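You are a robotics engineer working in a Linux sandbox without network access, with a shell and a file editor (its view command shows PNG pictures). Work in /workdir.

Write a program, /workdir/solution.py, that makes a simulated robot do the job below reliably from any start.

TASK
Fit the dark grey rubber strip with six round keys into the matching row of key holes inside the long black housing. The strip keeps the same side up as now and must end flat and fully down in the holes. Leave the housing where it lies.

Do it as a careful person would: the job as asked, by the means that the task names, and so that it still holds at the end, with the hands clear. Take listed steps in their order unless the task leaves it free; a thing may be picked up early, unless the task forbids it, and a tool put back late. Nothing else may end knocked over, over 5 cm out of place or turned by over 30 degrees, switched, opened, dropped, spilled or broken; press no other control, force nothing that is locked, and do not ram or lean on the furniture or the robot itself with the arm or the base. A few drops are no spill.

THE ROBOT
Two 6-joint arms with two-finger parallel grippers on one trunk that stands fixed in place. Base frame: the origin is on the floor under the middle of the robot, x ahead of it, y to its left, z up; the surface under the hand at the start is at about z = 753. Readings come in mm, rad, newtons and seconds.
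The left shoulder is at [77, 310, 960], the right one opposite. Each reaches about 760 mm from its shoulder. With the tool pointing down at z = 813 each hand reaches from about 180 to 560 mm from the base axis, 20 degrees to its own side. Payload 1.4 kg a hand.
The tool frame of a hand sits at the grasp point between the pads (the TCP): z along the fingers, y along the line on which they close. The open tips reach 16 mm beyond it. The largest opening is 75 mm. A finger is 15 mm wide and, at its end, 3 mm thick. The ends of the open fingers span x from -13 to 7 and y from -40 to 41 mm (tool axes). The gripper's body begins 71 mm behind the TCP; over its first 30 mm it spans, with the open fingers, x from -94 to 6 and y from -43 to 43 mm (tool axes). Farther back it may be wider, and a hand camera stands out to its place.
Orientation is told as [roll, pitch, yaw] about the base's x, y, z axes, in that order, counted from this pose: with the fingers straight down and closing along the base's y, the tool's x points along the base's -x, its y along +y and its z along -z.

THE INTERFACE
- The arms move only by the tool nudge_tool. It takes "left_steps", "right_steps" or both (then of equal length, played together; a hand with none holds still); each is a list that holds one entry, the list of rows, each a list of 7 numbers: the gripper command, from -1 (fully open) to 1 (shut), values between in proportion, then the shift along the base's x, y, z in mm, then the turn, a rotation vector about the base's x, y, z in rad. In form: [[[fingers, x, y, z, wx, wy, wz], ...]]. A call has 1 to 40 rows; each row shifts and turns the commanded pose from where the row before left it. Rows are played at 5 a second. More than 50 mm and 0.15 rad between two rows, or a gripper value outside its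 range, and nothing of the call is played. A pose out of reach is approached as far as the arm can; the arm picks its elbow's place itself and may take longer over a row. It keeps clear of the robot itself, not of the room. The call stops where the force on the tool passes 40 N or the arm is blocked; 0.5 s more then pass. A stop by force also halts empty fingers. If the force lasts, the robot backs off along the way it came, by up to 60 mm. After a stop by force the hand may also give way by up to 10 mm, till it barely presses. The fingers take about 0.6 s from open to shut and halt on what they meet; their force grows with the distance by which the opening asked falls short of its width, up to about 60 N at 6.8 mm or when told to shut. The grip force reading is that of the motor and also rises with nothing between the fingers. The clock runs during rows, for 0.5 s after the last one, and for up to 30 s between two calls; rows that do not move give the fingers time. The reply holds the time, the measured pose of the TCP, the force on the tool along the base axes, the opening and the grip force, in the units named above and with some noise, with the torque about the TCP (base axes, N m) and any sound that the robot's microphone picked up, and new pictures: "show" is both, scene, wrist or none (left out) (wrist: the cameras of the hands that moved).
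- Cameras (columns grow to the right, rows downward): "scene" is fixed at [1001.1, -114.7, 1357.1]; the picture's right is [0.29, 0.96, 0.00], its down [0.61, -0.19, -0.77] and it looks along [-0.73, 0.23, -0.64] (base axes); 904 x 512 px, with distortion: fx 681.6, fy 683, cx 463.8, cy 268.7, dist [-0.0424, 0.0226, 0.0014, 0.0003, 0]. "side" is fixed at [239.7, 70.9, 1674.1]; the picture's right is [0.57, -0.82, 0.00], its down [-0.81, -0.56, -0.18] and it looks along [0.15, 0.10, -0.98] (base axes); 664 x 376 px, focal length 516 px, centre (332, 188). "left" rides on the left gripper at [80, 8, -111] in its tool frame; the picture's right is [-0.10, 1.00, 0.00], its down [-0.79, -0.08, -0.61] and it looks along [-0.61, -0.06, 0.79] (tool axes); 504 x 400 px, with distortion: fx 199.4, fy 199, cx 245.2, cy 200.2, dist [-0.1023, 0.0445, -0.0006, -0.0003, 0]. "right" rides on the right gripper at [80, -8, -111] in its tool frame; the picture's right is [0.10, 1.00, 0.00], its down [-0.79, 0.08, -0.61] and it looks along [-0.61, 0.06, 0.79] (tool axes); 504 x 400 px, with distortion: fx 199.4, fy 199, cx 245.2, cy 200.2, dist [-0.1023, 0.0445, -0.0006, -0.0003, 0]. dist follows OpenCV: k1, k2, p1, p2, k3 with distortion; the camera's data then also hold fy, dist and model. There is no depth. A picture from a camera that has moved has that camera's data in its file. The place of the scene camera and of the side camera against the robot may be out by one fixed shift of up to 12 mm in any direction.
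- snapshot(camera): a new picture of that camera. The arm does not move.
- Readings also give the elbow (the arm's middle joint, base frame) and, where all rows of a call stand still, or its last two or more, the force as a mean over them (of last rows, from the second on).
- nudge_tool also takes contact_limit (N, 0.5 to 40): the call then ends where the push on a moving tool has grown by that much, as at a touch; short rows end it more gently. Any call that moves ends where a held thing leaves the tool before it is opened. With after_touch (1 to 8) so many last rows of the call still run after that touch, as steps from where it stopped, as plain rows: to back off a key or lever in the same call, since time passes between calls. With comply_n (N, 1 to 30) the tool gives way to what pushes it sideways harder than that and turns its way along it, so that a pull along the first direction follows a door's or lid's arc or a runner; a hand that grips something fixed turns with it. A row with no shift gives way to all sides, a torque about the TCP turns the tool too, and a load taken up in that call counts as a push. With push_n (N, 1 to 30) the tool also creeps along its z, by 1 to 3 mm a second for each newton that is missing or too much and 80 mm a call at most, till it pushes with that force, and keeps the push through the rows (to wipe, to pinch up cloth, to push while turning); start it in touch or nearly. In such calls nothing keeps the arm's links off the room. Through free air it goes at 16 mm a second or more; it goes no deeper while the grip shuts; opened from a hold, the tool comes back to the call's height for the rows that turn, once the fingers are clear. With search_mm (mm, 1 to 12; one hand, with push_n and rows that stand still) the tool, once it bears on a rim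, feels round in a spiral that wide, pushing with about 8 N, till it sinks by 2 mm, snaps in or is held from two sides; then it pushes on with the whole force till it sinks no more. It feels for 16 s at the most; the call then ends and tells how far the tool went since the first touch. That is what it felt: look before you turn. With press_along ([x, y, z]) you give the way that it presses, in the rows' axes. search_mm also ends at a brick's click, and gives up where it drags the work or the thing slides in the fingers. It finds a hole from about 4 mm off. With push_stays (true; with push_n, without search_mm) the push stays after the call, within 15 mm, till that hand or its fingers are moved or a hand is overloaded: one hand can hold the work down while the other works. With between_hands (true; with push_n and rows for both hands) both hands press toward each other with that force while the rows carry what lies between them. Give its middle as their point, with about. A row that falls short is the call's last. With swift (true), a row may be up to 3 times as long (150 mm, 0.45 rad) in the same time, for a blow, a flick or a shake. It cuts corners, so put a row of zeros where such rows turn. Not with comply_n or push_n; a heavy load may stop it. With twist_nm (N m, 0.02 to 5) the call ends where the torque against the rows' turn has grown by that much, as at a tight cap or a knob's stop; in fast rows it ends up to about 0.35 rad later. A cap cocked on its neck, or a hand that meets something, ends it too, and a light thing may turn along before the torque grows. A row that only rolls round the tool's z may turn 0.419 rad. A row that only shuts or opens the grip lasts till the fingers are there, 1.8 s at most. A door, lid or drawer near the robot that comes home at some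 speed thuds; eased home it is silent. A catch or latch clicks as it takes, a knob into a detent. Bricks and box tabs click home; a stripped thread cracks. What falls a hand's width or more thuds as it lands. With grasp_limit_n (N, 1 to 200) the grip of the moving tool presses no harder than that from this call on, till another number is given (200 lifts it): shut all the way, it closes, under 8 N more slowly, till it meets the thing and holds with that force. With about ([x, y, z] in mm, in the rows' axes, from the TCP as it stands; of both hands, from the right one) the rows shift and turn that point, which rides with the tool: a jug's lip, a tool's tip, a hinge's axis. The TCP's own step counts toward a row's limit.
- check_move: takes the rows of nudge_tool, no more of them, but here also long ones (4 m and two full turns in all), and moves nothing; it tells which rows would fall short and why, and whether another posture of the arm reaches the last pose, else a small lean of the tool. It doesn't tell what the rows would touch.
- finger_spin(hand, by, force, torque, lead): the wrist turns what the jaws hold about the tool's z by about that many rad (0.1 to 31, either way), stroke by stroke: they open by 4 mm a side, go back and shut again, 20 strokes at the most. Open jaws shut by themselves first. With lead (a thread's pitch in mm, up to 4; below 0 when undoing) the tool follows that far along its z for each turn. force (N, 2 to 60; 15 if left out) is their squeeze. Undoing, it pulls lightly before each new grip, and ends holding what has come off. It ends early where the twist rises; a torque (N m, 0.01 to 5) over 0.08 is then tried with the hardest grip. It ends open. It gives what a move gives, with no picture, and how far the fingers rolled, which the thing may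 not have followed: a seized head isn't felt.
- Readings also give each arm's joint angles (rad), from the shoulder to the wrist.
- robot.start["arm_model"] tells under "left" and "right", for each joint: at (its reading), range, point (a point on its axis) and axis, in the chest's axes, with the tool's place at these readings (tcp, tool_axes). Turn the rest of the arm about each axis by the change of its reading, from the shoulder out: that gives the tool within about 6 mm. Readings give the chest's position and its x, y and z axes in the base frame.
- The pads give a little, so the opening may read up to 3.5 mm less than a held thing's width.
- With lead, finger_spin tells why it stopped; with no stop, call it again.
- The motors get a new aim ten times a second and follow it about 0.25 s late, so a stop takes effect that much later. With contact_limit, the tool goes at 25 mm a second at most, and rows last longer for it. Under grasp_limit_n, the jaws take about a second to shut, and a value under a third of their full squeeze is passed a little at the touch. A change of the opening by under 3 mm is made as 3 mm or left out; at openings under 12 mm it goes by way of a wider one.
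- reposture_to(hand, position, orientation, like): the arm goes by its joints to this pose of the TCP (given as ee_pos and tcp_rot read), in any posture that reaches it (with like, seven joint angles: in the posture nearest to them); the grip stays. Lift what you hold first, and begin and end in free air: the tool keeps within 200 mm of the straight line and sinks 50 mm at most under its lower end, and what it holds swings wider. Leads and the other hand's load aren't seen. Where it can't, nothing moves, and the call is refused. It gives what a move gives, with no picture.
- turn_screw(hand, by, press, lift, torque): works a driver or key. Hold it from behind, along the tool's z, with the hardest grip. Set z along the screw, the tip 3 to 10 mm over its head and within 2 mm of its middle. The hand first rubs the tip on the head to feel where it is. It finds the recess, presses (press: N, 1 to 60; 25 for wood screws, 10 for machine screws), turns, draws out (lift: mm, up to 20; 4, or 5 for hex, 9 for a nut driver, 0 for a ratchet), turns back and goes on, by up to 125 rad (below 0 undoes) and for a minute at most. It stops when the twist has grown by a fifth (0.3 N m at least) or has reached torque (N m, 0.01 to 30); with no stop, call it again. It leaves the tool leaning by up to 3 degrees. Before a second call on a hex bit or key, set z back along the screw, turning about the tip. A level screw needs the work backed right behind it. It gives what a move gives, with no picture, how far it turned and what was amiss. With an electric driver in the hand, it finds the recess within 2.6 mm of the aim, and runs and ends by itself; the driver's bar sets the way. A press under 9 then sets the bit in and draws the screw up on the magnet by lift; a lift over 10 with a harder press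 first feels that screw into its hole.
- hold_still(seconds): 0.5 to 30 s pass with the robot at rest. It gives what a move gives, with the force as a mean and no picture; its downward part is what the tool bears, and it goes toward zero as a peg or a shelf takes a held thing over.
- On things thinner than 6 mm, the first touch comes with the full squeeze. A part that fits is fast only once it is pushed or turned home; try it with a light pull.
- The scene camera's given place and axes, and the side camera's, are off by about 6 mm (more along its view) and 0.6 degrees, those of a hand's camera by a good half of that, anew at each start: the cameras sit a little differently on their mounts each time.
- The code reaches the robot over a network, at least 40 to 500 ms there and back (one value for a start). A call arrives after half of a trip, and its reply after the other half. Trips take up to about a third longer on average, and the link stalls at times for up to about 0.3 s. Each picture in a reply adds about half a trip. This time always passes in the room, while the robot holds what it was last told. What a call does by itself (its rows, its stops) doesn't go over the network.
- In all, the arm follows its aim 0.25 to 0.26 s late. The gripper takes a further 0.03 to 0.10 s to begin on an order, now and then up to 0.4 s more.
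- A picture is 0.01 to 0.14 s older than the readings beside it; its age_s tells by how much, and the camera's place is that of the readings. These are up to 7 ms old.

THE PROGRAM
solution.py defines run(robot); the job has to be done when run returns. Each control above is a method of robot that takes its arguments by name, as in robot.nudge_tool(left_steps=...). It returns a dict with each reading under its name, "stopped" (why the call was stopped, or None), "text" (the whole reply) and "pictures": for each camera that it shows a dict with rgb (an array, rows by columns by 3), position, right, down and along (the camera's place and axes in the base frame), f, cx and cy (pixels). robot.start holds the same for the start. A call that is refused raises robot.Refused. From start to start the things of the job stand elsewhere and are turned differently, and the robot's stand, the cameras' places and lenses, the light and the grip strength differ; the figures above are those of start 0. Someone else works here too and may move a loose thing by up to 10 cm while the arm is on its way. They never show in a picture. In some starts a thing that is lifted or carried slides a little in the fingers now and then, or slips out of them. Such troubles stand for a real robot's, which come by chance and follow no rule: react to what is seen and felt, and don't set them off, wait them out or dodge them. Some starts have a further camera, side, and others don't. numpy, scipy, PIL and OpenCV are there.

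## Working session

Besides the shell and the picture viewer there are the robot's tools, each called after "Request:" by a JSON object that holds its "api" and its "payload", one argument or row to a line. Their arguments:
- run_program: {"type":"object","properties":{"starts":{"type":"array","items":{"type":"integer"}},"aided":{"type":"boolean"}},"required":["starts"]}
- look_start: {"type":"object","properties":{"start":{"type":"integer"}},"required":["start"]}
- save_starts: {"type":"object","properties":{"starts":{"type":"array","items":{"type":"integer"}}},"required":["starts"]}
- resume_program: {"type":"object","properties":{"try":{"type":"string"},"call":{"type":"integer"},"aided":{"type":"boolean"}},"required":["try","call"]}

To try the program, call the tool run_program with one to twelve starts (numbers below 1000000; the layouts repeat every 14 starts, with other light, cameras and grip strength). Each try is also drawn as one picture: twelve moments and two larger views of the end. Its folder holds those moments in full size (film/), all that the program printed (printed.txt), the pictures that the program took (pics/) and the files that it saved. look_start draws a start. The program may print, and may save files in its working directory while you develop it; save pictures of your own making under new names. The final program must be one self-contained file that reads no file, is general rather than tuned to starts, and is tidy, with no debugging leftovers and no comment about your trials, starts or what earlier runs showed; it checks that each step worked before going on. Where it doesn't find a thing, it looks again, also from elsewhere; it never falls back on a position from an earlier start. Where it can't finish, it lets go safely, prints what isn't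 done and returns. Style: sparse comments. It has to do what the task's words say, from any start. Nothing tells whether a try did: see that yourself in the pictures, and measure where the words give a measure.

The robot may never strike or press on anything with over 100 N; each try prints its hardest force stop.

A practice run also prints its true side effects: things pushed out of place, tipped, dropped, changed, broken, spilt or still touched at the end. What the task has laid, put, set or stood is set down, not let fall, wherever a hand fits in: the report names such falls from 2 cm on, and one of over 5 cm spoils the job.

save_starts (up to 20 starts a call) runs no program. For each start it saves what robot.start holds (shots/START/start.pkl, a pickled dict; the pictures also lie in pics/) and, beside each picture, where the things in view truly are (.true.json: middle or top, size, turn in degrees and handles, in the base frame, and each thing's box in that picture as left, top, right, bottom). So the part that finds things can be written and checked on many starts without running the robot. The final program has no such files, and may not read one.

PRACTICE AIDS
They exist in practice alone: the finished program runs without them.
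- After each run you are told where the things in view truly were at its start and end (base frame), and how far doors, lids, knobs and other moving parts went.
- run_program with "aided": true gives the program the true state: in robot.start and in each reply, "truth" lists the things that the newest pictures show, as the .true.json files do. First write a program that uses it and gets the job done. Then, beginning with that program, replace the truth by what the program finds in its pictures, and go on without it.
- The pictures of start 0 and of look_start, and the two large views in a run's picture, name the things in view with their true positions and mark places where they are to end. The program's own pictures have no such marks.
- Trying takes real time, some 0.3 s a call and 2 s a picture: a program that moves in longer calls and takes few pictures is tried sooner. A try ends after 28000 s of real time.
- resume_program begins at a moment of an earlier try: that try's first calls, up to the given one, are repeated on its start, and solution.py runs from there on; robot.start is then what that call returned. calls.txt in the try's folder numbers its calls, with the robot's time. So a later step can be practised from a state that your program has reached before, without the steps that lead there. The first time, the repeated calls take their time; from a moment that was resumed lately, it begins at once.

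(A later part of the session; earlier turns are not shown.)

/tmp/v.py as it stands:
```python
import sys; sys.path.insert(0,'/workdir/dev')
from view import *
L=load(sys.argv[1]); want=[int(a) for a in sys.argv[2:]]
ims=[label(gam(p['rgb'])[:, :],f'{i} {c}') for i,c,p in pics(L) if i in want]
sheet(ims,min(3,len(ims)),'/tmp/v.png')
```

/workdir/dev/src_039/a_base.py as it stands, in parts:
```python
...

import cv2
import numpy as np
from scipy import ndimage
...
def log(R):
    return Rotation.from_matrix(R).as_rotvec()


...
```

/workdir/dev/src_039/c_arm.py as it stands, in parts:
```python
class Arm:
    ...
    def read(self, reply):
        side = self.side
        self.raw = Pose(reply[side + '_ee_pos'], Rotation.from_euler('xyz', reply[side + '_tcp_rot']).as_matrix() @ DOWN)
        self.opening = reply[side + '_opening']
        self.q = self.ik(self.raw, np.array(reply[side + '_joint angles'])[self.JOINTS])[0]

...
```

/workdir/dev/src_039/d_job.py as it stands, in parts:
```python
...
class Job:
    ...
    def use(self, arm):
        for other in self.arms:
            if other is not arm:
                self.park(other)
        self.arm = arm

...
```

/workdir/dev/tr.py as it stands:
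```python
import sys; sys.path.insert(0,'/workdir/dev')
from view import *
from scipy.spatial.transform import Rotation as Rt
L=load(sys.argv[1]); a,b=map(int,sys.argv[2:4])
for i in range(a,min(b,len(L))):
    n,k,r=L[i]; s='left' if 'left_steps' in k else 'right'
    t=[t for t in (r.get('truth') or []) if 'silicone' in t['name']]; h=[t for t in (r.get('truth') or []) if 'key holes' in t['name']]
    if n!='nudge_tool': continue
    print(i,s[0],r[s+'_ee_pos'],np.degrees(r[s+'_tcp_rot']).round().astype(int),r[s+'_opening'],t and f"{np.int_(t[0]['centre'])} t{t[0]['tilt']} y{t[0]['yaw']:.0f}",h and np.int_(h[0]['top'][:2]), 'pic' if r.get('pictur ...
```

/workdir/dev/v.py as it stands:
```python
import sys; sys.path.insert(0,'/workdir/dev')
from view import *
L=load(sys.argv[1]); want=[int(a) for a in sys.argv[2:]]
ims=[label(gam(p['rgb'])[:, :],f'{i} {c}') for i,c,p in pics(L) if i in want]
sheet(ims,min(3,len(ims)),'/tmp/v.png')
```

```bash
cd /workdir; cat src/b_vision.py; cat dev/clean.py; cat dev/ins.py; cat dev/notes.py
```

```text
def best(fits, marks=4):
    return max((fit for fit in fits if fit and len(fit.marks) >= marks), key=lambda fit: fit.score, default=None)


class View:
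    """A picture with its camera; finds the parts by their round marks."""

    def __init__(self, picture, correction=Pose([0, 0, 0])):
        u, _, v = np.linalg.svd(np.array([picture['right'], picture['down'], picture['along']], float).T)
        self.pose = correction @ Pose(picture['position'], u @ v)
        self.focus = np.array([picture['f'], picture.get('fy', picture['f'])])
        self.centre = np.array([picture['cx'], picture['cy']])
        self.dist = picture.get('dist', [0] * 5)
        rgb = np.asarray(picture['rgb'], np.float32)
        self.size = np.array(rgb.shape[1::-1])
        self.grey = np.sqrt(rgb.mean(2) + 4)
        self.green = (rgb[..., 1] - (rgb[..., 0] + rgb[..., 2]) / 2) / np.sqrt(rgb.mean(2) + 10)

    def project(self, points):
        local = self.pose.inv @ points
        depth = np.maximum(local[..., 2], 1.0)
        x, y = local[..., 0] / depth, local[..., 1] / depth
        k1, k2, p1, p2, k3 = self.dist
        r = x * x + y * y
        gain = 1 + r * (k1 + r * (k2 + r * k3))
        return np.stack([x * gain + 2 * p1 * x * y + p2 * (r + 2 * x * x),
                         y * gain + 2 * p2 * x * y + p1 * (r + 2 * y * y)], -1) * self.focus + self.centre

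    def sample(self, image, points):
        uv = np.clip(self.project(points), -10, 5000).astype(np.float32)
        return cv2.remap(image, uv[..., 0], uv[..., 1], cv2.INTER_CUBIC, borderMode=cv2.BORDER_REPLICATE)

    def shows(self, points):
        uv = self.project(points)
        return ((uv > 3) & (uv < self.size - 4)).all(-1)

    def shows_mat(self, points):
        return self.shows(points) & (self.sample(self.green, points) > GREEN)

    def draw(self, kind, plane, pitch):
        """A mark at the plane's origin as this camera would see it, laid back onto the plane."""
        size, discs = LOOKS[kind]
        offsets = np.arange(-int(size / pitch), int(size / pitch) + 1) * pitch
        eye = plane.inv @ self.pose.p
        mark, rim = 0.0, None
        for radius, depth, shade in discs:
            x, y = np.meshgrid(offsets - depth * eye[0] / eye[2], offsets - depth * eye[1] / eye[2])
            out = norm([x, y / 1.1], 3.4, axis=0) if kind == 'cell' else np.hypot(x, y)
            cover = np.clip((radius - out) / pitch + 0.5, 0, 1)
            rim = cover if rim is None else rim
            mark = mark + (shade - mark) * cover
        blur = np.clip(0.7 / norm(self.project(plane @ np.eye(3)[:2]) - self.project(plane.p), axis=1), 0.4, 1.2) / pitch
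        return cv2.GaussianBlur((mark * rim).astype(np.float32), (0, 0), sigmaX=blur[0], sigmaY=blur[1])

    def response(self, kind, plane, reach, pitch):
        """How well a mark matches at each place of a plane; gives the map and the places."""
        mark = self.draw(kind, plane, pitch)
        n = len(mark) // 2
        xs, ys = [np.arange(-k, k + 1) * pitch for k in (np.broadcast_to(reach, 2) / pitch).astype(int) + n]
        places = plane @ np.stack(np.broadcast_arrays(xs[None], ys[:, None], 0.0), -1)
        patch = self.sample(self.green if kind == 'hole' else self.grey, places)
        match = cv2.matchTemplate(patch - patch.mean(), mark, cv2.TM_CCOEFF_NORMED)
        places = places[n:-n, n:-n]
        valid = self.shows(places)
        if kind in ('key', 'foot', 'hole'):
            valid &= (self.sample(self.green, places) > GREEN) == (kind == 'hole')
        return match * valid, places

    def spot(self, kind, plane, reach):
        match, places = self.response(kind, plane, reach, 0.25)
        j, i = np.unravel_index(match.argmax(), match.shape)
        if match[j, i] < 0.6 or not (0 < i < match.shape[1] - 1 and 0 < j < match.shape[0] - 1):
            return None
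        shift = [(c - a) / (2 * (2 * b - a - c) + 1e-9) for a, b, c in (match[j, i - 1:i + 2], match[j - 1:j + 2, i])]
        return self.project(places[j, i] + plane.R[:, :2] @ shift * 0.25), match[j, i]

    def solve(self, marks, pixels, guess, prior, give):
        """The pose that puts these marks on these pixels, turned from the prior as far as `give` allows."""
        def pose(x):
            return guess @ Pose(x[:3], rot(x[3:]))

        def misses(x):
            return np.r_[(self.project(pose(x) @ marks) - pixels).ravel() / 0.2, log(prior.T @ pose(x).R) / give]

        def robust(z):
            rho = np.array([np.log1p(z / 4) * 4, 1 / (1 + z / 4), -0.25 / (1 + z / 4) ** 2])
            rho[:, -3:] = [z[-3:], [1] * 3, [0] * 3]
            return rho

        scale = [1, 1, 1, 0.01, 0.01, 0.01]
        x = least_squares(misses, np.zeros(6), loss='soft_l1', x_scale=scale, max_nfev=20).x
        solved = least_squares(misses, x, loss=robust, x_scale=scale, max_nfev=20)
        return pose(solved.x), norm(solved.fun[:-3].reshape(-1, 2), axis=1) * 0.2

    def fit(self, model, guess, give, reach=0.0, prior=None):
        """Fits a part that lies within `reach` of the guess. The result carries a score."""
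        prior = guess.R if prior is None else prior
        if reach:
            votes = sum(ndimage.maximum_filter(np.maximum(self.response(kind, guess @ Pose(mark), reach, 0.5)[0], 0.4), 7)
                        for kind, mark in model)
            j, i = np.unravel_index(ndimage.gaussian_filter(votes, 2, mode='nearest').argmax(), votes.shape)
            guess = guess @ Pose([(i - len(votes) // 2) * 0.5, (j - len(votes) // 2) * 0.5, 0])
        for window in (3.5, 2.0, 1.5):
            seen = [(mark, *hit) for kind, mark in model if (hit := self.spot(kind, guess @ Pose(mark), window))]
            if len(seen) < 4:
                return None
            marks, pixels, quality = map(np.array, zip(*seen))
            guess, misses = self.solve(marks, pixels, guess, prior, np.array(give))
        guess.marks, guess.score = marks[misses < 0.8], quality[misses < 0.8].sum()
        guess.misses = misses  # dev
        return guess if len(guess.marks) >= 4 else None

    def rows(self, kind, plane, reach):
        """The likeliest rows of six marks about a plane, each pointing the plane's way."""
        match, places = self.response(kind, plane, reach, 0.8)
        peaks = (match == ndimage.maximum_filter(match, 11)) & (match > 0.45)
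        order = np.argsort(-match[peaks])[:200]
        order = order[np.argsort(places[peaks][order] @ plane.R[:, 0])]
        points, weights = places[peaks][order], match[peaks][order]
        a, b = np.triu_indices(len(points), 1)
        spans, chains = points[b] - points[a], []
        for first, last in [(0, 5), (0, 4), (1, 5), (0, 3), (1, 4), (2, 5)]:
            length = ROW[last] - ROW[first]
            fits = np.abs(norm(spans, axis=1) / length - 1) < 0.15
            chains.append(points[a[fits], None] + spans[fits, None] * ((ROW - ROW[first]) / length)[:, None])
        chains = np.concatenate(chains)
        if not len(chains):
            return
        gaps, nearest = cKDTree(points).query(chains)
        scores = (weights[nearest] * np.clip(1.3 - gaps / 3, 0, 1)).sum(1)
        for _ in range(4):
            k = scores.argmax()
            if scores[k] < 2.2:
                return
            along, hit = (chains[k, -1] - chains[k, 0]) @ plane.R, gaps[k] < 3
            guess = Pose(chains[k].mean(0), plane.R @ rot(EZ * np.arctan2(along[1], along[0])))
            yield self.solve(np.outer(ROW[hit], EX), self.project(points[nearest[k, hit]]), guess, guess.R,
                             np.array([0.02, 0.05, 1]))[0], guess.R
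            scores[norm(chains.mean(1) - guess.p, axis=1) < 6] = 0

    def find_strip(self, plane, reach, model=STRIP):
        return best([self.fit(model, guess, (0.02, 0.05, 1), prior=R) for guess, R in self.rows(model[0][0], plane, reach)], 5)

    def find_fallen(self, model, level, sideways, turns):
        """The strip near a level pose, whichever way up it lies."""
        planes = [level @ Pose(y * EY, rot(EZ * turn) @ rot(EX * roll))
                  for y in sideways for turn in turns for roll in (-1, -0.5, 0, 0.5, 1)]
        planes = [plane for plane in planes if (plane.inv @ self.pose.p)[2] > 30]
        top = best(self.find_strip(plane, (100, 25), model) for plane in planes)
        feet = best(self.find_strip(plane, (100, 25), [('foot', mark) for _, mark in model])
                    for plane in planes if abs(plane.roll) < 0.7)
        if feet:
            feet.p, feet.R = feet @ FLIP.p, feet.R @ FLIP.R
        return best([top, feet])

    def find_housing(self, plane, reach, former=None):
        """By its holes, or by its other marks where it was before."""
        fits = [self.fit(HOUSING, guess @ end, (0.05, 0.05, 1), prior=R @ end.R)
                for guess, R in self.rows('hole', plane, reach) for end in (Pose([0, 0, 0]), HALF_TURN)]
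        return best([*fits, former and self.fit(HOUSING, former, (0.05, 0.05, 0.05), 15)], 11)
import re
s=''.join(open(f'/workdir/src/{n}.py').read() for n in ('a_base','b_vision','c_arm','d_job'))
s=''.join(l for l in s.splitlines(True) if not re.match(r'\s*say\(',l) and '# dev' not in l)
open('/workdir/solution.py','w').write(s)
compile(s,'s','exec'); assert 'say(' not in s and 'tru(' not in s
print(len(s.splitlines()),'lines; longest',max(map(len,s.splitlines())))
import re,sys,glob
num=lambda s:[float(x) for x in re.findall(r'-?\d+\.?\d*',s)]
for f in sorted(sum([glob.glob(f'/workdir/runs/{a}*/log.txt') for a in sys.argv[1:]],[])):
    o=f.split('/')[3][4:]+': '; m=0
    for l in open(f):
        if '] miss' in l: m+=1
        elif '] bite' in l: o+='m%d b%.1f '%(m,num(l)[1]); m=0
        elif '] tip ' in l: o+='tip%.1f '%num(l)[3]
        elif '] direction' in l: o+='dir%.0f '%num(l)[1]
        elif ' rel ' in l:
            v=num(l.split('fit')[1]); o+='%.1f/%.1f '%(v[0],v[1]) if v[1]<13 else '^'
        elif '] release' in l: v=num(l); o+='REL(%.1f rose %.1f lift %.1f) '%(v[1],v[4],v[5])
        elif '] PLAN' in l: w=l.split(); o+='<%s%.0f%s> '%(w[2][0],float(w[3]),'' if w[4]=='None' else '*')
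        elif 'SETBACK' in l: o+='!!['+l.split('SETBACK')[1].strip()+'@%d] '%num(l)[0]
        elif 'STOPPED' in l or 'TEXT' in l or 'NOTE' in l: o+='{'+re.sub(" +"," ",l.strip())[:110 if "NOTE" in l else 70]+'} '
        elif 'Traceback' in l: o+='CRASH '
    print(o)
import re,sys,glob
for f in sorted(sum([glob.glob(f'/workdir/runs/{a}*/log.txt') for a in sys.argv[1:]],[])):
    o=f.split('/')[3]+':'
    for l in open(f):
        l=re.sub(r' +',' ',l.strip()).replace('[ ','['); n=l.split(']')[0][1:]
        if 'NOTE' in l: o+=('\n   @'+n if 'DROP' in l else '')+' '+l.split('NOTE ')[1].replace('.0 ',' ').replace('. ',' ').replace('.]',']')
        elif 'SETBACK' in l and 'dropped' not in l: o+=' |' if 'askew' in l else ' !!'+l.split('SETBACK ')[1].replace('the ','')[:28]+'@'+n+' |'
        elif 'Traceback' in l: o+=' CRASH'
    print(o)
```

```bash
cd /workdir; python dev/ins.py 040; grep -n -E '^\[ ?(5[4-9]|6[0-9]|7[0-7])\]' runs/040_start77/log.txt | cut -c1-260
```

```text
start72: <r8> <r8> dir7 tip10.7 m0 b9.5 m6 b3.2 ^^^^0.3/9.7 1.1/5.7 0.6/2.0 0.5/3.3 REL(16.3 rose 4.5 lift -0.2) 0.8/0.4 
start73: <l17> <l11> !![the strip is not where it was seen@13] <r8> <r11> dir-5 tip25.8 m0 b9.9 m4 b3.6 ^^^1.2/8.2 1.1/7.3 1.2/7.5 0.4/9.6 2.7/8.1 0.3/7.6 0.3/4.0 REL(17.9 rose 3.5 lift 0.5) 0.8/0.6 
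start74: <l14> <l11> dir-8 tip20.1 m0 b8.9 m5 b3.6 ^^^^^1.4/11.4 0.9/7.5 0.8/5.3 0.8/4.2 REL(16.1 rose 4.5 lift 0.3) 0.4/0.2 
start75: <r14*> <r14*> <r14*> dir-8 tip13.5 m0 b8.6 <r14> dir-5 tip19.4 m0 b9.8 m4 b3.6 ^^^0.6/8.5 0.8/4.5 REL(17.8 rose 4.6 lift 0.8) 0.2/0.9 
start76: <r17*> <r14*> <r14*> dir6 tip18.7 m0 b9.5 <r14> dir8 tip20.7 m0 b10.2 m12 b2.0 m3 b3.1 ^^^1.6/9.2 2.4/9.2 2.1/7.9 1.4/10.1 1.0/10.3 0.5/0.6 1.1/4.7 REL(17.6 rose 3.2 lift 0.2) 1.1/0.1 
start77: <r14> <r14> dir-6 tip16.3 m0 b8.9 m4 b4.0 ^^^1.2/9.0 1.1/7.8 1.2/7.6 0.8/9.7 1.5/5.6 1.4/5.7 1.2/5.9 1.5/3.7 REL(17.7 rose 3.7 lift 1.8) 1.4/3.0 !![the strip is not fully down in the holes@74] 1.4/3.1 {[90] NOTE rescue 29.0 [ 1. -2. 5.]} {[90] NOTE press} !![the strip lies askew@114] 1.2/3.1 {[130] NOTE rescue 29.0 [ 1. -3. 5.]} {[130] NOTE press} !![the strip lies askew@156] 1.4/3.0 {[172] NOTE rescue 29.0 [-0. -2. 5.]} {[172] NOTE press} !![the strip lies askew@202] 1.4/3.0 {[218] NOTE rescue 29.0 [ 0. -2. 5.]} {[218] NOTE press} !![the strip lies askew@243] 1.4/3.0 {[259] NOTE rescue 29.0 [-0. -1. 5.]} {[259] NOTE press} !![the strip lies askew@284] 1.5/3.0 {[300] NOTE rescue 29.0 [ 0. -2. 4.]} {[300] NOTE press} !![the strip lies askew@324] 1.5/3.1 {[340] NOTE rescue 29.0 [ 0. -2. 4.]} {[340] NOTE press} !![the strip lies askew@367] 1.4/3.0 {[383] NOTE rescue 29.0 [ 0. -2. 5.]} {[383] NOTE press} !![the strip lies askew@409] 1.2/0.3 
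start78: <r8*> <r8*> <r8*> dir10 tip16.1 m0 b9.3 <r8> dir8 tip14.0 m0 b9.1 m6 b3.6 {[104] STOPPED stopped in row 4 (right hand): the held thing left the t} !![the right arm was stopped@104] 2.5/4.3 {[121] NOTE rescue -29.0 [ 0. -1. 6.]} {[121] NOTE press} !![the strip lies askew@150] 2.4/4.5 {[166] NOTE rescue -29.0 [ 0. -1. 6.]} {[166] NOTE press} !![the strip lies askew@191] 0.7/3.4 {[207] NOTE rescue -29.0 [ 1. -0. 5.]} {[207] NOTE press} !![the strip lies askew@241] 1.0/3.4 {[257] NOTE rescue -29.0 [ 1. -1. 5.]} {[257] NOTE press} !![the strip lies askew@285] 0.7/3.4 {[301] NOTE rescue -29.0 [1. 0. 6.]} {[306] NOTE opening 2.9} !![the housing is not where it was seen@307] <r8> dir6 tip13.8 m0 b9.1 m2 b3.3 ^^^^1.3/9.2 0.5/6.8 1.5/6.0 1.4/7.0 1.4/7.3 0.3/8.8 0.6/4.2 REL(17.6 rose 4.3 lift 0.8) 0.7/0.4 
start79: <r8> <r8> !![the strip is not where it was seen@13] <r8*> <r8*> dir3 tip14.2 m0 b10.2 <r8> dir6 tip17.9 m0 b9.3 m3 b3.4 ^^^^^1.6/8.4 0.5/7.9 0.9/1.8 1.1/5.5 1.1/5.5 0.2/4.1 REL(16.3 rose 3.9 lift 0.1) 1.1/0.3 
start80: <r14*> <r11*> <r11*> !![the strip is not where it was seen@30] <r11*> dir-5 tip13.3 m0 b9.2 <r11> dir-6 tip15.0 m0 b9.7 m9 b1.5 m6 b2.7 ^^^^^0.7/10.5 0.9/3.6 REL(17.8 rose 4.4 lift 2.5) 1.3/3.0 !![the strip is not fully down in the holes@165] 1.3/3.3 {[181] NOTE rescue 29.0 [-2. -2. 5.]} {[181] NOTE press} !![a pose is out of reach@199] 1.4/3.2 {[215] NOTE rescue 29.0 [-2. -0. 5.]} {[215] NOTE press} !![a pose is out of reach@233] 1.3/3.1 {[250] NOTE rescue 29.0 [-3. -0. 5.]} {[250] NOTE press} !![a pose is out of reach@269] 1.3/3.0 {[285] NOTE rescue 29.0 [-2. 1. 5.]} {[285] NOTE press} !![a pose is out of reach@302] 1.2/3.3 {[318] NOTE rescue 29.0 [-2. -1. 5.]} {[318] NOTE press} !![a pose is out of reach@339] 1.3/3.0 {[356] NOTE rescue 29.0 [-2.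 0. 5.]} {[356] NOTE press} !![a pose is out of reach@375] 1.3/3.2 {[392] NOTE rescue 29.0 [-2. -0. 5.]} {[392] NOTE press} !![a pose is out of reach@413] 1.2/3.2 {[429] NOTE rescue 29.0 [-2. -0. 5.]} {[429] NOTE press} !![a pose is out of reach@447] 1.3/3.2 {[463] NOTE rescue 29.0 [-2. 0. 5.]} {[463] NOTE press} !![a pose is out of reach@482] 1.3/3.0 {[498] NOTE rescue 29.0 [-2. 0. 5.]} {[498] NOTE press} !![a pose is out of reach@517] 1.2/3.1 {[534] NOTE rescue 29.0 [-2. -0. 5.]} {[534] NOTE press} !![a pose is out of reach@561] 1.3/3.1 {[577] NOTE rescue 29.0 [-3. 0. 5.]} {[577] NOTE press} !![a pose is out of reach@604] 1.4/3.1 {[621] NOTE rescue 29.0 [-3. 0. 5.]} {[621] NOTE press} !![a pose is out of reach@639] 1.2/3.2 {[655] NOTE rescue 29.0 [-2. 1. 6.]} {[655] NOTE press} !![a pose is out of reach@678] 1.4/3.3 {[693] NOTE rescue 29.0 [-2. -0. 5.]} {[693] NOTE press} !![a pose is out of reach@713] 1.4/3.3 {[729] NOTE rescue 29.0 [-2. 1. 5.]} {[729] NOTE press} !![a pose is out of reach@749] 1.4/3.3 {[766] NOTE rescue 29.0 [-2. -0. 5.]} {[766] NOTE press} !![a pose is out of reach@790] 1.3/3.1 {[806] NOTE rescue 29.0 [-1. -0. 6.]} {[806] NOTE press} !![a pose is out of reach@824] 
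start81: <l8> <l8> dir2 tip14.8 m0 b9.1 m4 b5.7 m2 b3.3 ^^1.3/10.1 1.5/6.6 1.9/6.6 1.3/10.3 2.4/11.7 1.0/9.0 1.7/6.9 0.6/8.2 1.7/6.9 0.5/7.8 1.0/4.2 REL(17.7 rose 4.7 lift 1.4) 0.7/0.2 
start82: <r8*> <r8*> <r8*> dir-1 tip20.2 m0 b9.0 <r8> dir-7 tip19.8 m0 b9.5 m12 b3.0 ^^1.4/6.7 1.4/5.7 0.5/4.1 REL(16.4 rose 4.7 lift 1.0) 1.0/0.4 
start83: <l8> <l8> dir-5 tip14.9 m0 b10.1 m4 b3.7 ^^1.2/9.8 0.7/8.6 0.7/4.2 REL(15.9 rose 3.6 lift 0.8) 1.1/0.4 
56:[54]       mv [-0.66 -0.47 -0.54] bend 1.75 [ 1.53 -0.51 -4.88  2.45  0.82  1.31] [-0.28 -0.26  0.48  1.03  0.94  0.  ]
57:[55] held [ 2.82 -0.08 15.88] [-179.9   -15.08  179.59] 14.7 6 T [418.0, -88.0, 767.0] -180.0 6 [762.0, 773.0] H [420.0, -88.0] 0.0
58:[55]    rel [-1.06 -0.85  9.88] [ 5.94  0.1  -0.07] fit [1.09 7.77] | H [426.05 -73.12 761.47] [0.05 0.17 0.32] n=16/16 rms=0.19
59:[56]       mv [-0.94 -0.22 -0.99] bend 1.74 [ 1.53 -0.51 -4.88  2.45  0.82  1.31] [-0.18 -0.99  0.42  0.55  1.72  0.  ]
60:[57] held [ 3.08 -0.36 15.67] [-179.92  -15.07  179.66] 14.7 6 T [418.0, -89.0, 767.0] -180.0 6 [762.0, 773.0] H [420.0, -88.0] 0.0
61:[57]    rel [-1.17 -0.89  9.48] [5.74 0.32 0.04] fit [1.23 7.59] | H [425.91 -73.34 761.77] [0.03 0.12 0.32] n=16/16 rms=0.25
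62:[58]       mv [-0.18  0.3   1.02] bend 1.73 [ 1.53 -0.51 -4.88  2.45  0.82  1.31] [-0.18 -1.4   0.42  0.55  2.63  0.  ]
63:[59] held [ 3.06  0.24 15.66] [-179.9   -15.12  179.61] 14.7 6 T [419.0, -88.0, 769.0] -180.0 6 [764.0, 775.0] H [420.0, -88.0] 0.0
64:[59]    rel [-0.37 -0.13 11.49] [5.58 0.4  0.09] fit [0.76 9.68] | H [426.14 -72.86 762.14] [0.19 0.07 0.32] n=15/15 rms=0.11
65:[60]       mv [ 1.74 -0.42  1.81] bend 1.75 [ 1.53 -0.51 -4.88  2.45  0.82  1.31] [ 0.14 -0.2   0.82  0.66  2.63  0.  ]
66:[61] held [ 3.29 -0.29 15.58] [-179.9  -15.5  179.6] 14.7 6 T [420.0, -87.0, 765.0] -180.0 6 [760.0, 770.0] H [420.0, -88.0] 0.0
67:[61]    rel [0.94 0.06 7.72] [ 7.46 -0.11  0.15] fit [1.47 5.63] | H [426.7  -74.72 761.19] [-1.6   0.15  0.09] n=16/16 rms=0.15
68:[62]       mv [0.23 1.85 2.96] bend 1.73 [ 1.53 -0.51 -4.88  2.45  0.82  1.31] [ 0.24  1.32  2.13 -1.15  5.56 -0.06]
69:[63] held [ 3.32 -0.12 15.49] [-179.91  -15.47  179.64] 14.7 6 T [420.0, -87.0, 765.0] 180.0 5 [760.0, 770.0] H [420.0, -88.0] 0.0
70:[63]    rel [0.85 0.18 7.82] [ 6.37  0.09 -0.11] fit [1.36 5.71] | H [425.91 -73.02 761.36] [-1.66  0.08  0.28] n=16/16 rms=0.16
71:[64]       mv [0.57 1.09 2.24] bend 1.73 [ 1.53 -0.51 -4.88  2.45  0.82  1.31] [-0.28  2.81  2.55 -1.63  5.46 -0.06]
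72:[65] held [ 3.23 -0.1  15.56] [-179.92  -15.48  179.68] 14.7 6 T [420.0, -87.0, 765.0] -180.0 4 [759.0, 770.0] H [420.0, -88.0] 0.0
73:[65]    rel [ 0.68 -0.    7.84] [ 7.83 -0.26 -0.01] fit [1.2  5.89] | H [425.97 -72.91 760.9 ] [-3.64  0.11  0.32] n=16/17 rms=0.15
74:[66]       mv [ 0.41  1.99 -0.76] bend 1.71 [ 1.53 -0.51 -4.88  2.45  0.82  1.31] [-0.51  2.48  1.86  1.42  7.    0.56]
75:[67] held [ 2.89 -0.13 15.75] [-179.92  -15.45  179.68] 14.7 6 T [420.0, -85.0, 761.0] -180.0 3 [756.0, 766.0] H [420.0, -88.0] 0.0
76:[67]    rel [ 0.81 -1.06  5.72] [17.4  -0.2   0.25] fit [1.52 3.72] | H [426.09 -71.71 759.5 ] [-14.77   0.09   0.3 ] n=14/14 rms=0.18
77:[68] fingers 14.7 17.7 [ 0.2 -0.9  0.4]
78:[70]       mv [-0.   -1.3  -0.48] bend 1.69 [ 1.53 -0.51 -4.88  2.45  0.82  1.31] [ 0.14  0.78  4.4  -2.08  7.    0.56]
79:[71] release 17.7 rose [ 0.5 -2.   3.7] lifted 1.82 T [420.0, -87.0, 763.0] 180.0 25 [756.0, 771.0] H [420.0, -87.0] 0.0
80:[72]       mv [ 1.79 -0.3   0.24] bend 1.66 [ 2.3  -0.91 -3.9   3.24  0.82  1.21] [0. 0. 0. 0. 0. 0.]
81:[73] fingers 17.7 32.7 [0.6 0.1 1.8]
82:[74] final [427.74 -74.84 767.4 ] [ 0.34 -0.1   0.13] n=6/6 rms=0.08 T [420.0, -86.0, 763.0] 180.0 25 [756.0, 771.0] H [420.0, -87.0] 0.0
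83:[74]    rel [ 0.55 -1.01  5.14] [-0.02 -0.05  0.23] fit [1.35 2.99] | H [427.19 -73.8  762.27] [ 0.36 -0.04 -0.09] n=15/15 rms=0.16
84:[74] SETBACK the strip is not fully down in the holes
85:[75]       mv [0.7  0.3  1.14] bend 1.56 [ 2.3  -0.88 -2.32  2.22  0.82  1.21] [0. 0. 0. 0. 0. 0.]
86:[76]       mv [-1.01 -0.56  0.17] bend 1.59 [ 2.13 -2.31  0.43 -2.43  0.7   2.37] [0. 0. 0. 0. 0. 0.]
87:[77] final [426.5  -73.64 767.55] [ 0.19 -0.03  0.37] n=6/6 rms=0.05 T [420.0, -86.0, 763.0] 180.0 25 [756.0, 771.0] H [420.0, -87.0] 0.0
88:[77]    rel [ 0.53 -1.1   5.19] [ 0.   -0.07  0.17] fit [1.38 3.06] | H [425.96 -72.52 762.37] [0.18 0.04 0.2 ] n=15/15 rms=0.11
```

```bash
cd /workdir; python dev/tr.py 040_start80 140 170; python dev/v.py 040_start77 65 67 69 71 74 77
```

```text
140 r [430.1, 56.0, 783.0] [  5 -10  -2] 15.2 [433  48 759] t0 y-174 [487   2] pic
141 r [430.0, 55.6, 822.4] [  5 -10  -2] 15.2 [433  48 798] t0 y-174 [487   2] 
142 r [430.0, 55.7, 822.4] [  5 -10  -2] 15.2 [433  48 798] t0 y-174 [487   2] pic
143 r [485.1, -3.9, 812.6] [ 10 -10  -2] 15.2 [485  -7 788] t5 y-173 [487   2] 
144 r [484.6, -4.5, 811.7] [ 10 -10  -2] 15.2 [484  -8 788] t5 y-173 [487   2] pic
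145 r [485.5, -1.3, 824.9] [ 10 -10  -2] 15.2 [487  -6 802] t6 y-173 [487   2] 
146 r [487.0, -0.7, 826.7] [ 11 -10  -2] 15.2 [488  -5 804] t6 y-173 [487   2] pic
147 r [487.0, -0.7, 826.7] [ 11 -10  -2] 15.2 [488  -5 803] t6 y-173 [487   2] pic
148 r [486.3, 3.5, 804.8] [ 11 -10  -2] 15.2 [488  -2 782] t6 y-173 [487   2] 
149 r [486.2, 3.5, 804.7] [ 11 -10  -2] 15.2 [488  -2 782] t6 y-173 [487   2] pic
150 r [485.0, 4.4, 803.4] [ 11 -10  -2] 15.2 [487  -1 780] t6 y-173 [487   2] 
151 r [485.0, 4.5, 803.4] [ 11 -10  -2] 15.2 [487  -1 780] t6 y-173 [487   2] pic
152 r [484.6, 5.6, 803.2] [ 11 -10  -2] 15.2 [487   0 780] t6 y-173 [487   2] 
153 r [484.6, 5.6, 803.3] [ 11 -10  -2] 15.2 [487   0 780] t6 y-173 [487   2] pic
154 r [485.2, 6.2, 802.0] [11 -9 -2] 14.8 [487   1 778] t6 y-173 [487   2] 
155 r [483.6, 7.4, 793.6] [11 -9 -2] 14.8 [486   2 771] t6 y-173 [487   2] 
156 r [483.6, 7.2, 793.6] [11 -9 -2] 14.8 [486   2 771] t6 y-173 [487   2] pic
157 r [483.5, 8.8, 784.6] [11 -9 -2] 14.8 [486   4 762] t6 y-173 [487   2] 
158 r [483.7, 8.6, 784.7] [11 -9 -2] 14.8 [486   4 762] t6 y-173 [486   2] pic
159 r [483.3, 8.0, 784.6] [11 -9 -2] 17.8 [486   3 762] t17 y-174 [486   2] 
160 r [483.3, 8.0, 784.6] [11 -9 -2] 17.8 [486   3 762] t18 y-174 [486   2] pic
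161 r [485.6, 5.9, 789.0] [10 -9 -2] 17.8 [486   3 763] t25 y-174 [486   3] 
162 r [485.0, 6.4, 789.0] [10 -9 -2] 17.8 [486   3 763] t25 y-174 [486   3] pic
163 r [486.0, 4.8, 815.3] [10 -9 -2] 17.8 [486   3 763] t25 y-174 [486   3] 
164 r [486.5, 4.9, 817.1] [10 -9 -2] 32.8 [486   3 763] t25 y-174 [486   3] 
165 r [486.5, 4.9, 817.2] [10 -9 -2] 32.8 [486   3 763] t25 y-174 [486   3] pic
166 r [479.0, -1.1, 865.8] [10 -9 -2] 32.8 [486   3 763] t25 y-174 [486   3] 
167 r [486.1, 6.4, 829.8] [  5 -10  -1] 32.8 [486   3 763] t25 y-174 [486   3] 
168 r [485.9, 6.7, 830.1] [  5 -10  -1] 32.8 [486   3 763] t25 y-174 [486   3] pic
169 r [467.6, -8.4, 876.0] [  6 -10  -2] 32.8 [486   3 763] t25 y-174 [486   3] 
```

View /tmp/v.png

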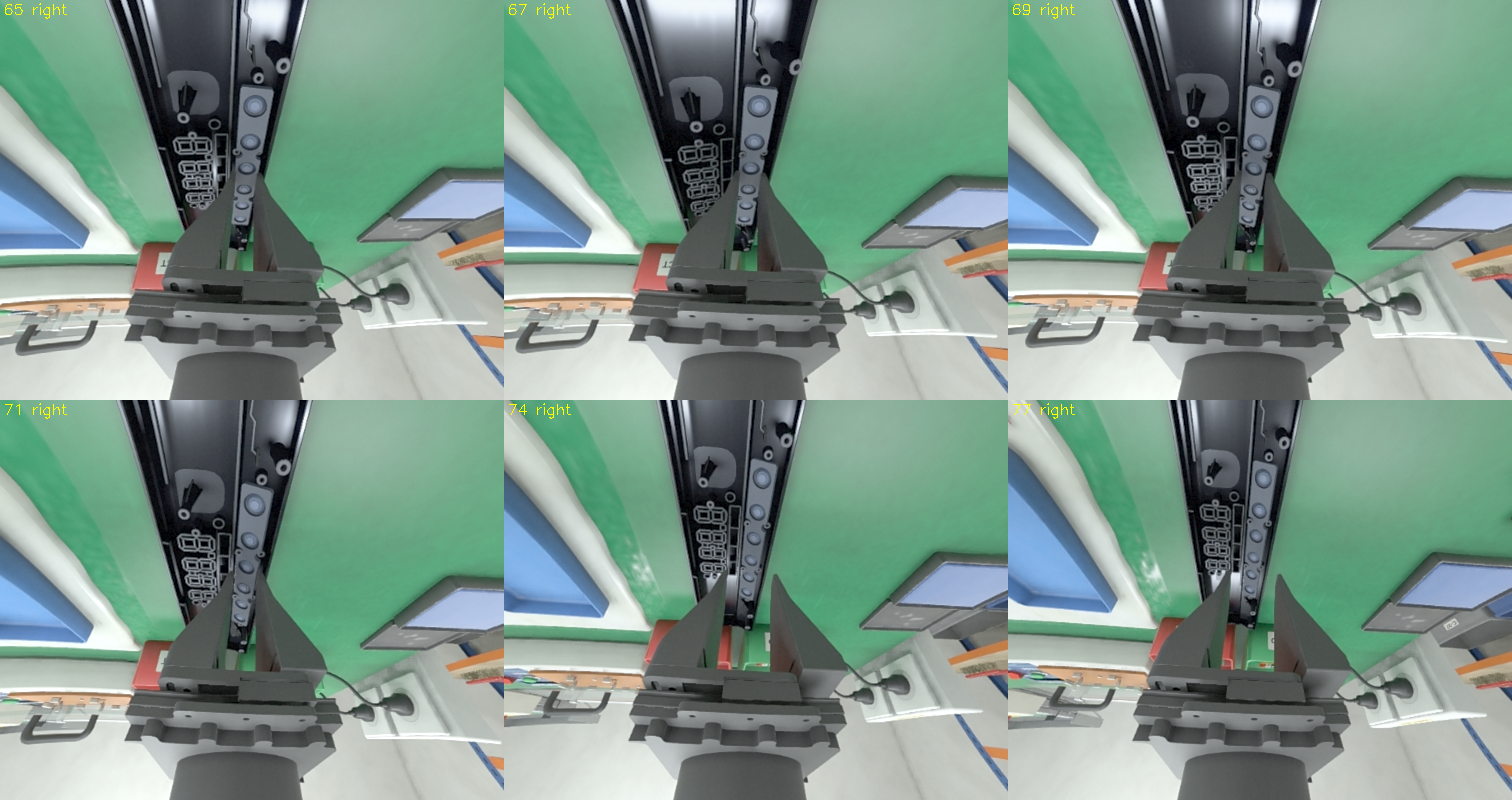

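```bash
cd /workdir; grep -n -E '^\[ ?(15[3-9]|16[0-8])\]' runs/040_start80/log.txt | cut -c1-220; echo; for f in runs/0{25,26,27,28,31,40}_start*/log.txt; do python - "$f" <<'E'
import sys,re
L=open(sys.argv[1]).read().splitlines()
last=None
for i,l in enumerate(L):
    if ' rel ' in l: last=l
    if '] release' in l and last:
        v=[float(x) for x in re.findall(r'-?\d+\.?\d*(?:e-?\d+)?',last)]
        nxt=[m for m in L[i:] if '] final' in m]
        t=re.search(r'T \[(.*?)\] (\S+) (\d+)',nxt[0]) if nxt else None
        print(sys.argv[1][5:16],'rel y %.1f roll %.1f fit %.1f/%.1f Hroll %.1f'%(v[2],v[4],v[7],v[8],v[12]), 'end',t and (t.group(1).split(',')[2],t.group(3)))
        last=None
E
done
```

```text
143:[153] held [ 3.13 -3.19 12.97] [ 179.96  -10.95 -179.8 ] 15.2 6 T [487.0, 0.0, 780.0] -173.0 6 [775.0, 785.0] H [487.0, 2.0] 6.0
144:[153]    rel [ 0.78 -1.96 22.3 ] [ 5.78 -0.34  0.09] fit [ 1.57 20.44] | H [484.16   4.17 763.85] [-0.18  1.    7.07] n=12/12 rms=0.07
145:[154] fingers 15.2 14.8 [ 0.6  0.6 -1.3]
146:[155]       mv [0.04 0.69 1.93] bend 0.91 [-1.07 -7.91  6.03 -3.03 -3.09  0.71] [-0.08  0.56  1.1  -1.1   0.    0.73]
147:[156] held [ 3.08 -3.23 12.82] [ 179.95  -10.98 -179.71] 14.8 6 T [486.0, 2.0, 771.0] -173.0 6 [765.0, 776.0] H [487.0, 2.0] 6.0
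148:[156]    rel [-0.21 -0.18 12.62] [5.96 0.1  0.13] fit [ 0.71 10.52] | H [484.5    4.14 763.97] [-0.23  0.93  7.05] n=12/12 rms=0.05
149:[157]       mv [-0.24  2.08 -2.04] bend 0.93 [-1.07 -7.91  6.03 -3.03 -3.09  0.71] [-0.08 -0.36  0.2   1.79  0.44  0.73]
150:[158] held [ 3.15 -3.07 12.84] [ 179.97  -10.99 -179.82] 14.8 6 T [486.0, 4.0, 762.0] -173.0 6 [756.0, 767.0] H [486.0, 2.0] 6.0
151:[158]    rel [-0.11 -1.3   5.78] [18.18  0.06 -0.05] fit [0.95 3.63] | H [484.59   5.6  761.76] [-12.45   0.78   7.02] n=13/13 rms=0.18
152:[159] fingers 14.8 17.8 [-0.4 -0.6 -0.1]
153:[161]       mv [ 2.25 -1.7   0.42] bend 0.91 [-1.07 -7.91  6.03 -3.03 -3.09  0.71] [ 1.07 -2.33  4.7  -1.25  0.44  0.73]
154:[162] release 17.8 rose [ 1.7 -1.6  4.4] lifted 2.52 T [486.0, 3.0, 763.0] -174.0 25 [756.0, 771.0] H [486.0, 3.0] 6.0
155:[163]       mv [ 0.66  1.17 -1.56] bend 0.85 [ -1.67 -11.77  11.28  -5.01  -3.09   0.71] [0. 0. 0. 0. 0. 0.]
156:[164] fingers 17.8 32.8 [0.5 0.1 1.8]
157:[165] final [486.54   1.36 769.59] [-0.23  0.44  6.94] n=6/6 rms=0.14 T [486.0, 3.0, 763.0] -174.0 25 [756.0, 771.0] H [486.0, 3.0] 6.0
158:[165]    rel [ 0.13 -1.07  4.74] [-0.01 -0.51  0.22] fit [1.3  3.04] | H [486.21   2.38 764.85] [-0.23  0.95  6.72] n=14/14 rms=0.11
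159:[165] SETBACK the strip is not fully down in the holes
160:[166]       mv [ 0.66 -0.21 -0.79] bend 0.8 [ -1.67 -15.47  16.53  -8.82  -3.09   0.71] [0. 0. 0. 0. 0. 0.]
161:[167]       mv [ 1.68 -0.17  0.68] bend 0.61 [ -0.7  -13.46  13.38  -4.99  -2.16   1.25] [0. 0. 0. 0. 0. 0.]
162:[168] final [485.98   3.94 768.18] [-0.33  0.11  7.04] n=6/6 rms=0.17 T [486.0, 3.0, 763.0] -174.0 25 [756.0, 771.0] H [486.0, 3.0] 6.0
163:[168]    rel [-0.26 -1.14  5.4 ] [ 0.09 -0.1   0.15] fit [1.3 3.3] | H [486.09   5.07 762.77] [-0.42  0.2   6.89] n=13/14 rms=0.09

025_start0/ rel y -0.5 roll 6.0 fit 0.5/4.1 Hroll 0.4 end (' 760.0', '0')
025_start12 rel y 0.9 roll -5.7 fit 0.4/3.9 Hroll 0.6 end (' 760.0', '0')
025_start15 rel y 1.1 roll -5.8 fit 0.6/3.7 Hroll -0.1 end (' 760.0', '0')
025_start17 rel y 0.3 roll -5.8 fit 0.5/4.6 Hroll 0.2 end (' 760.0', '0')
025_start20 rel y -0.8 roll 5.8 fit 0.3/3.7 Hroll -0.1 end (' 760.0', '0')
025_start24 rel y -0.8 roll 5.7 fit 0.4/3.8 Hroll -0.6 end (' 760.0', '0')
025_start25 rel y 0.0 roll 5.9 fit 1.2/4.4 Hroll 0.4 end (' 760.0', '0')
025_start5/ rel y -1.0 roll 5.7 fit 0.4/4.5 Hroll -0.0 end (' 760.0', '0')
026_start26 rel y 1.3 roll -5.6 fit 0.7/4.5 Hroll -0.0 end (' 760.0', '0')
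026_start27 rel y 1.2 roll -5.8 fit 1.2/3.8 Hroll -0.1 end (' 760.0', '0')
026_start28 rel y -1.3 roll 5.7 fit 1.0/4.5 Hroll 0.4 end (' 760.0', '0')
026_start29 rel y 1.0 roll -5.7 fit 0.5/4.8 Hroll 0.1 end (' 760.0', '0')
026_start30 rel y -0.5 roll 5.7 fit 0.7/4.2 Hroll 0.1 end (' 760.0', '0')
026_start31 rel y 1.0 roll -5.9 fit 0.4/4.0 Hroll 0.2 end (' 760.0', '0')
026_start32 rel y -1.1 roll 5.8 fit 0.5/4.0 Hroll 0.1 end (' 760.0', '0')
026_start33 rel y -0.8 roll 5.6 fit 0.4/3.7 Hroll -0.0 end (' 760.0', '0')
026_start35 rel y -1.0 roll 5.7 fit 0.5/4.2 Hroll 0.3 end (' 760.0', '0')
026_start36 rel y -0.8 roll 6.0 fit 0.2/4.0 Hroll 0.1 end (' 760.0', '0')
026_start37 rel y -1.3 roll 5.5 fit 1.2/4.2 Hroll 0.4 end (' 760.0', '0')
027_start26 rel y 0.7 roll -5.5 fit 0.1/3.8 Hroll -0.0 end (' 760.0', '0')
027_start28 rel y -0.7 roll 5.5 fit 0.2/4.7 Hroll 0.3 end (' 760.0', '0')
027_start33 rel y -0.4 roll 5.7 fit 0.8/4.0 Hroll -0.5 end (' 760.0', '0')
027_start34 rel y -0.4 roll 5.8 fit 0.5/4.5 Hroll -0.1 end (' 760.0', '0')
027_start38 rel y -0.3 roll 5.2 fit 0.9/2.6 Hroll -0.1 end (' 760.0', '0')
027_start39 rel y -1.1 roll 5.5 fit 0.5/4.6 Hroll 0.0 end (' 760.0', '0')
027_start40 rel y -0.2 roll -6.0 fit 1.5/3.5 Hroll 0.1 end (' 760.0', '0')
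027_start41 rel y 1.1 roll -6.0 fit 0.6/3.3 Hroll 0.1 end (' 760.0', '0')
028_start42 rel y -0.3 roll 5.6 fit 0.5/3.6 Hroll 0.2 end (' 760.0', '0')
028_start44 rel y -1.5 roll 5.5 fit 1.0/4.3 Hroll 0.2 end (' 760.0', '0')
028_start45 rel y 0.1 roll -5.7 fit 0.7/4.4 Hroll 0.3 end (' 760.0', '0')
028_start46 rel y -0.6 roll 5.7 fit 0.5/3.4 Hroll 0.3 end (' 760.0', '0')
028_start47 rel y -0.6 roll 5.8 fit 0.2/4.2 Hroll -0.2 end (' 760.0', '0')
028_start48 rel y -1.1 roll 5.8 fit 0.7/3.5 Hroll -0.0 end (' 760.0', '0')
031_start60 rel y -1.0 roll 5.7 fit 0.5/3.9 Hroll 0.3 end (' 760.0', '0')
031_start61 rel y -0.1 roll 5.8 fit 1.0/4.2 Hroll -0.0 end (' 760.0', '0')
031_start62 rel y 0.0 roll 5.7 fit 0.8/4.1 Hroll 0.1 end (' 760.0', '0')
031_start64 rel y -0.3 roll 5.7 fit 0.5/3.3 Hroll 0.2 end (' 760.0', '0')
031_start65 rel y -0.8 roll 5.7 fit 1.0/4.0 Hroll 0.1 end (' 760.0', '0')
031_start66 rel y -0.3 roll 5.7 fit 0.8/4.2 Hroll -0.1 end (' 760.0', '0')
031_start67 rel y -1.1 roll 6.0 fit 0.6/3.8 Hroll -0.0 end (' 760.0', '0')
031_start68 rel y 0.0 roll -10.0 fit 1.6/4.4 Hroll -3.9 end (' 760.0', '0')
031_start69 rel y 0.5 roll -5.5 fit 0.3/4.1 Hroll 0.2 end (' 760.0', '0')
031_start70 rel y -1.2 roll 5.7 fit 0.6/3.8 Hroll 0.1 end (' 760.0', '0')
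031_start71 rel y 1.1 roll -5.7 fit 0.7/4.5 Hroll 0.2 end (' 760.0', '0')
040_start72 rel y -0.3 roll 5.6 fit 0.5/3.3 Hroll -0.0 end (' 760.0', '0')
040_start73 rel y 0.8 roll -5.6 fit 0.3/4.0 Hroll 0.8 end (' 760.0', '0')
040_start74 rel y -0.7 roll 11.5 fit 0.8/4.2 Hroll -5.5 end (' 760.0', '0')
040_start75 rel y -0.1 roll 5.8 fit 0.8/4.5 Hroll -0.4 end (' 760.0', '0')
040_start76 rel y -0.5 roll 5.7 fit 1.1/4.7 Hroll -0.0 end (' 760.0', '0')
040_start77 rel y -1.1 roll 17.4 fit 1.5/3.7 Hroll -14.8 end (' 763.0', '25')
040_start78 rel y -0.5 roll 5.8 fit 0.6/4.2 Hroll 0.2 end (' 760.0', '0')
040_start79 rel y -0.7 roll 5.7 fit 0.2/4.1 Hroll 0.1 end (' 760.0', '0')
040_start80 rel y -1.3 roll 18.2 fit 0.9/3.6 Hroll -12.4 end (' 763.0', '25')
040_start81 rel y 0.1 roll 6.0 fit 1.0/4.2 Hroll 0.2 end (' 760.0', '0')
040_start82 rel y 0.9 roll -5.8 fit 0.5/4.1 Hroll -0.2 end (' 760.0', '0')
040_start83 rel y 0.8 roll -5.5 fit 0.7/4.2 Hroll 0.2 end (' 760.0', '0')
```

```bash
cd /workdir; cat > dev/stat_ins.py <<'E'
import sys,re,glob,numpy as np
import matplotlib; matplotlib.use('Agg')
import matplotlib.pyplot as plt
rows=[]
for f in sorted(sum([glob.glob(f'/workdir/runs/{a}*/log.txt') for a in sys.argv[1:]],[])):
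    bite=3.3; held=False
    for l in open(f):
        if '] held' in l: held=True; continue
        if '] bite' in l: bite=float(l.split()[2])
        if ' rel ' in l and held:
            v=[float(x) for x in re.findall(r'-?\d+\.?\d*(?:e-?\d+)?',l)]
            s=np.sign(v[4]); y=s*(v[2]+7*np.sin(np.radians(v[4])))
            if v[8]<12: rows.append((y,v[8],v[12],bite,v[7],v[1]))
        held=False
r=np.array(rows); print(len(r))
plt.figure(figsize=(12,7)); plt.scatter(r[:,0],r[:,1],c=np.clip(abs(r[:,2]),0,4),cmap='jet',s=18); plt.colorbar(); plt.grid(); plt.xlabel('y toward wall'); plt.ylabel('above'); plt.savefig('/tmp/s.png',dpi=80)
print(np.sort(abs(r[:,2]))[::-1][:60])
E
python dev/stat_ins.py 025 026 027 028 031 040
```

```text
Traceback (most recent call last):
  File "/workdir/dev/stat_ins.py", line 2, in <module>
    import matplotlib; matplotlib.use('Agg')
    ^^^^^^^^^^^^^^^^^
ModuleNotFoundError: No module named 'matplotlib'
```

```bash
cd /workdir; python - <<'E'
s=open('dev/stat_ins.py').read()
s=s.replace("import matplotlib; matplotlib.use('Agg')\nimport matplotlib.pyplot as plt\n","import cv2\n")
i=s.index('plt.figure'); j=s.index('print(np.sort')
s=s[:i]+'''im=np.full((640,900,3),255,np.uint8)
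P=lambda y,a:(int(450+y*140),int(620-a*50))
for y in np.arange(-3,3.1,.5): cv2.line(im,P(y,0),P(y,12),(220,220,220)); cv2.putText(im,str(y),P(y,-.3),0,.4,(0,0,0))
for a in range(13): cv2.line(im,P(-3,a),P(3,a),(220,220,220)); cv2.putText(im,str(a),P(-3.2,a),0,.4,(0,0,0))
for y,a,h,*_ in r: cv2.circle(im,P(y,a),3 if abs(h)<1.1 else 5,(200,100,0) if abs(h)<1.1 else (0,0,255),-1)
cv2.imwrite('/tmp/s.png',im)
'''+s[j:]
open('dev/stat_ins.py','w').write(s)
E
python dev/stat_ins.py 025 026 027 028 031 040
```

```text
373
[14.77 12.45  7.18  5.47  4.02  4.    3.88  3.64  3.34  2.94  2.59  2.56
  2.07  1.76  1.66  1.6   1.24  1.16  0.8   0.78  0.77  0.76  0.74  0.69
  0.65  0.64  0.61  0.6   0.6   0.58  0.58  0.57  0.57  0.55  0.55  0.55
  0.55  0.53  0.52  0.52  0.52  0.51  0.5   0.49  0.49  0.47  0.47  0.45
  0.45  0.45  0.44  0.44  0.44  0.43  0.43  0.43  0.43  0.42  0.42  0.42]
```

View /tmp/s.png

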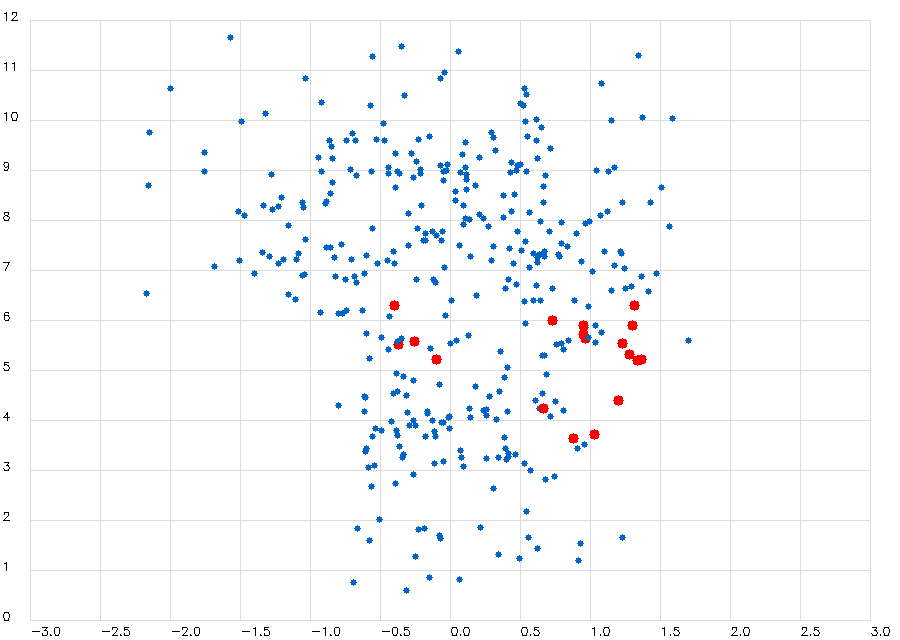

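```bash
cd /workdir; ls dev runs | head -120 | tr '\n' ' '; cat dev/mk.sh; cat dev/x11.py; ls dev/*dbg* dev/*log* 2>/dev/null; grep -l -i resum dev/*.py
```

```text
dev: BA.pkl D.pkl D2.pkl L.py M.pkl S.pkl V.pkl arm.py b1.py ba.py base.py brief.sh cam.py clean.py cs.pkl devtools.py e1.py e10.py e2.py e3.py e4.py e5.py e6.py e7.py e8.py e9.py f1.py fr.py g1.py g10.py g2.py g3.py g4.py g5.py g6.py g7.py g8.py g9.py ins.py j1.py j2.py j3.py j4.py j5.py j6.py j7.py j8.py j9.py k1.py k2.py k3.py k4.py k5.py k6.py lg.sh lib.py m1.py m2.py m3.py m4.py m5.py m6.py m7.py mk.sh notes.py p1.py pushes.py q1.py q2.py q3.py q4.py q5.py r2.py reach.py s1.py s2.py sags.py slips.py src_023 src_024 src_026 src_031 src_039 stat_ins.py sub.py t1.py t10.py t2.py t3.py t4.py t5.py t6.py t7.py t8.py t9.py toy.py toy1.py toy2.py toy5.py toy6.py tr.py v.py view.py vis0.py vis1.py wm.py x1.py x10.py x11.py x2.py x3.py x4.py x5.py x6.py x7.py x8.py x9.py  runs: #!/bin/bash
cd /workdir; cat src/a_base.py src/b_vision.py src/c_arm.py "$@" dev/devtools.py > solution.py; python -c "import ast;ast.parse(open('/workdir/solution.py').read())"

import random
_ins = Job.insert
def where():
    t, h = true(), true('key holes')
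    if not t or not h: return ''
    H = Pose(h['top'], rot(EZ * np.radians(h['yaw'])))
    h0 = [x for x in LOG[0][2]['truth'] if x['name'] == 'key holes'][0]
    return '%s t%d y%d h%d' % ((H.inv @ t['centre']).round().astype(int), t['tilt'], (t['yaw'] - h['yaw'] + 90) % 180 - 90, norm(np.array(h['top']) - h0['top']))
def insert(self):
    self.drops = getattr(self, 'drops', 0) + 1
    if self.drops > 3: return _ins(self)
    arm = self.arm
    y = random.choice([random.uniform(19, 26), random.uniform(19, 26), random.uniform(8, 20), random.uniform(-70, -50)])
    goal = over_seat(self.housing, CARRY - 3)
    goal = Pose(self.housing @ [random.uniform(-15, 15), y, SEAT + CARRY - 3], goal.R @ rot(EZ * random.uniform(-.1, .1))) @ self.held.inv
    arm.move(arm.nearest(goal), step=20)
    arm.fingers(NARROW); arm.look()
    say('NOTE DROP', round(y), where())
    self.tries = 0
    raise Setback('dropped')
Job.insert = insert
_resc = Job.rescue
def rescue(self, strip):
    try: _resc(self, strip)
    finally:
        self.arm and self.arm.look(); say("NOTE ->", where())
Job.rescue = rescue
def run(robot):
    job = Job(robot); job.tries = 0
    while job.tries < 9:
        job.tries += 1
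        try:
            job.clear(); job.attempt(); say('NOTE SEATED'); break
        except (Setback, robot.Refused) as setback:
            say('SETBACK', setback)
    job.clear(); job.use(None)
```

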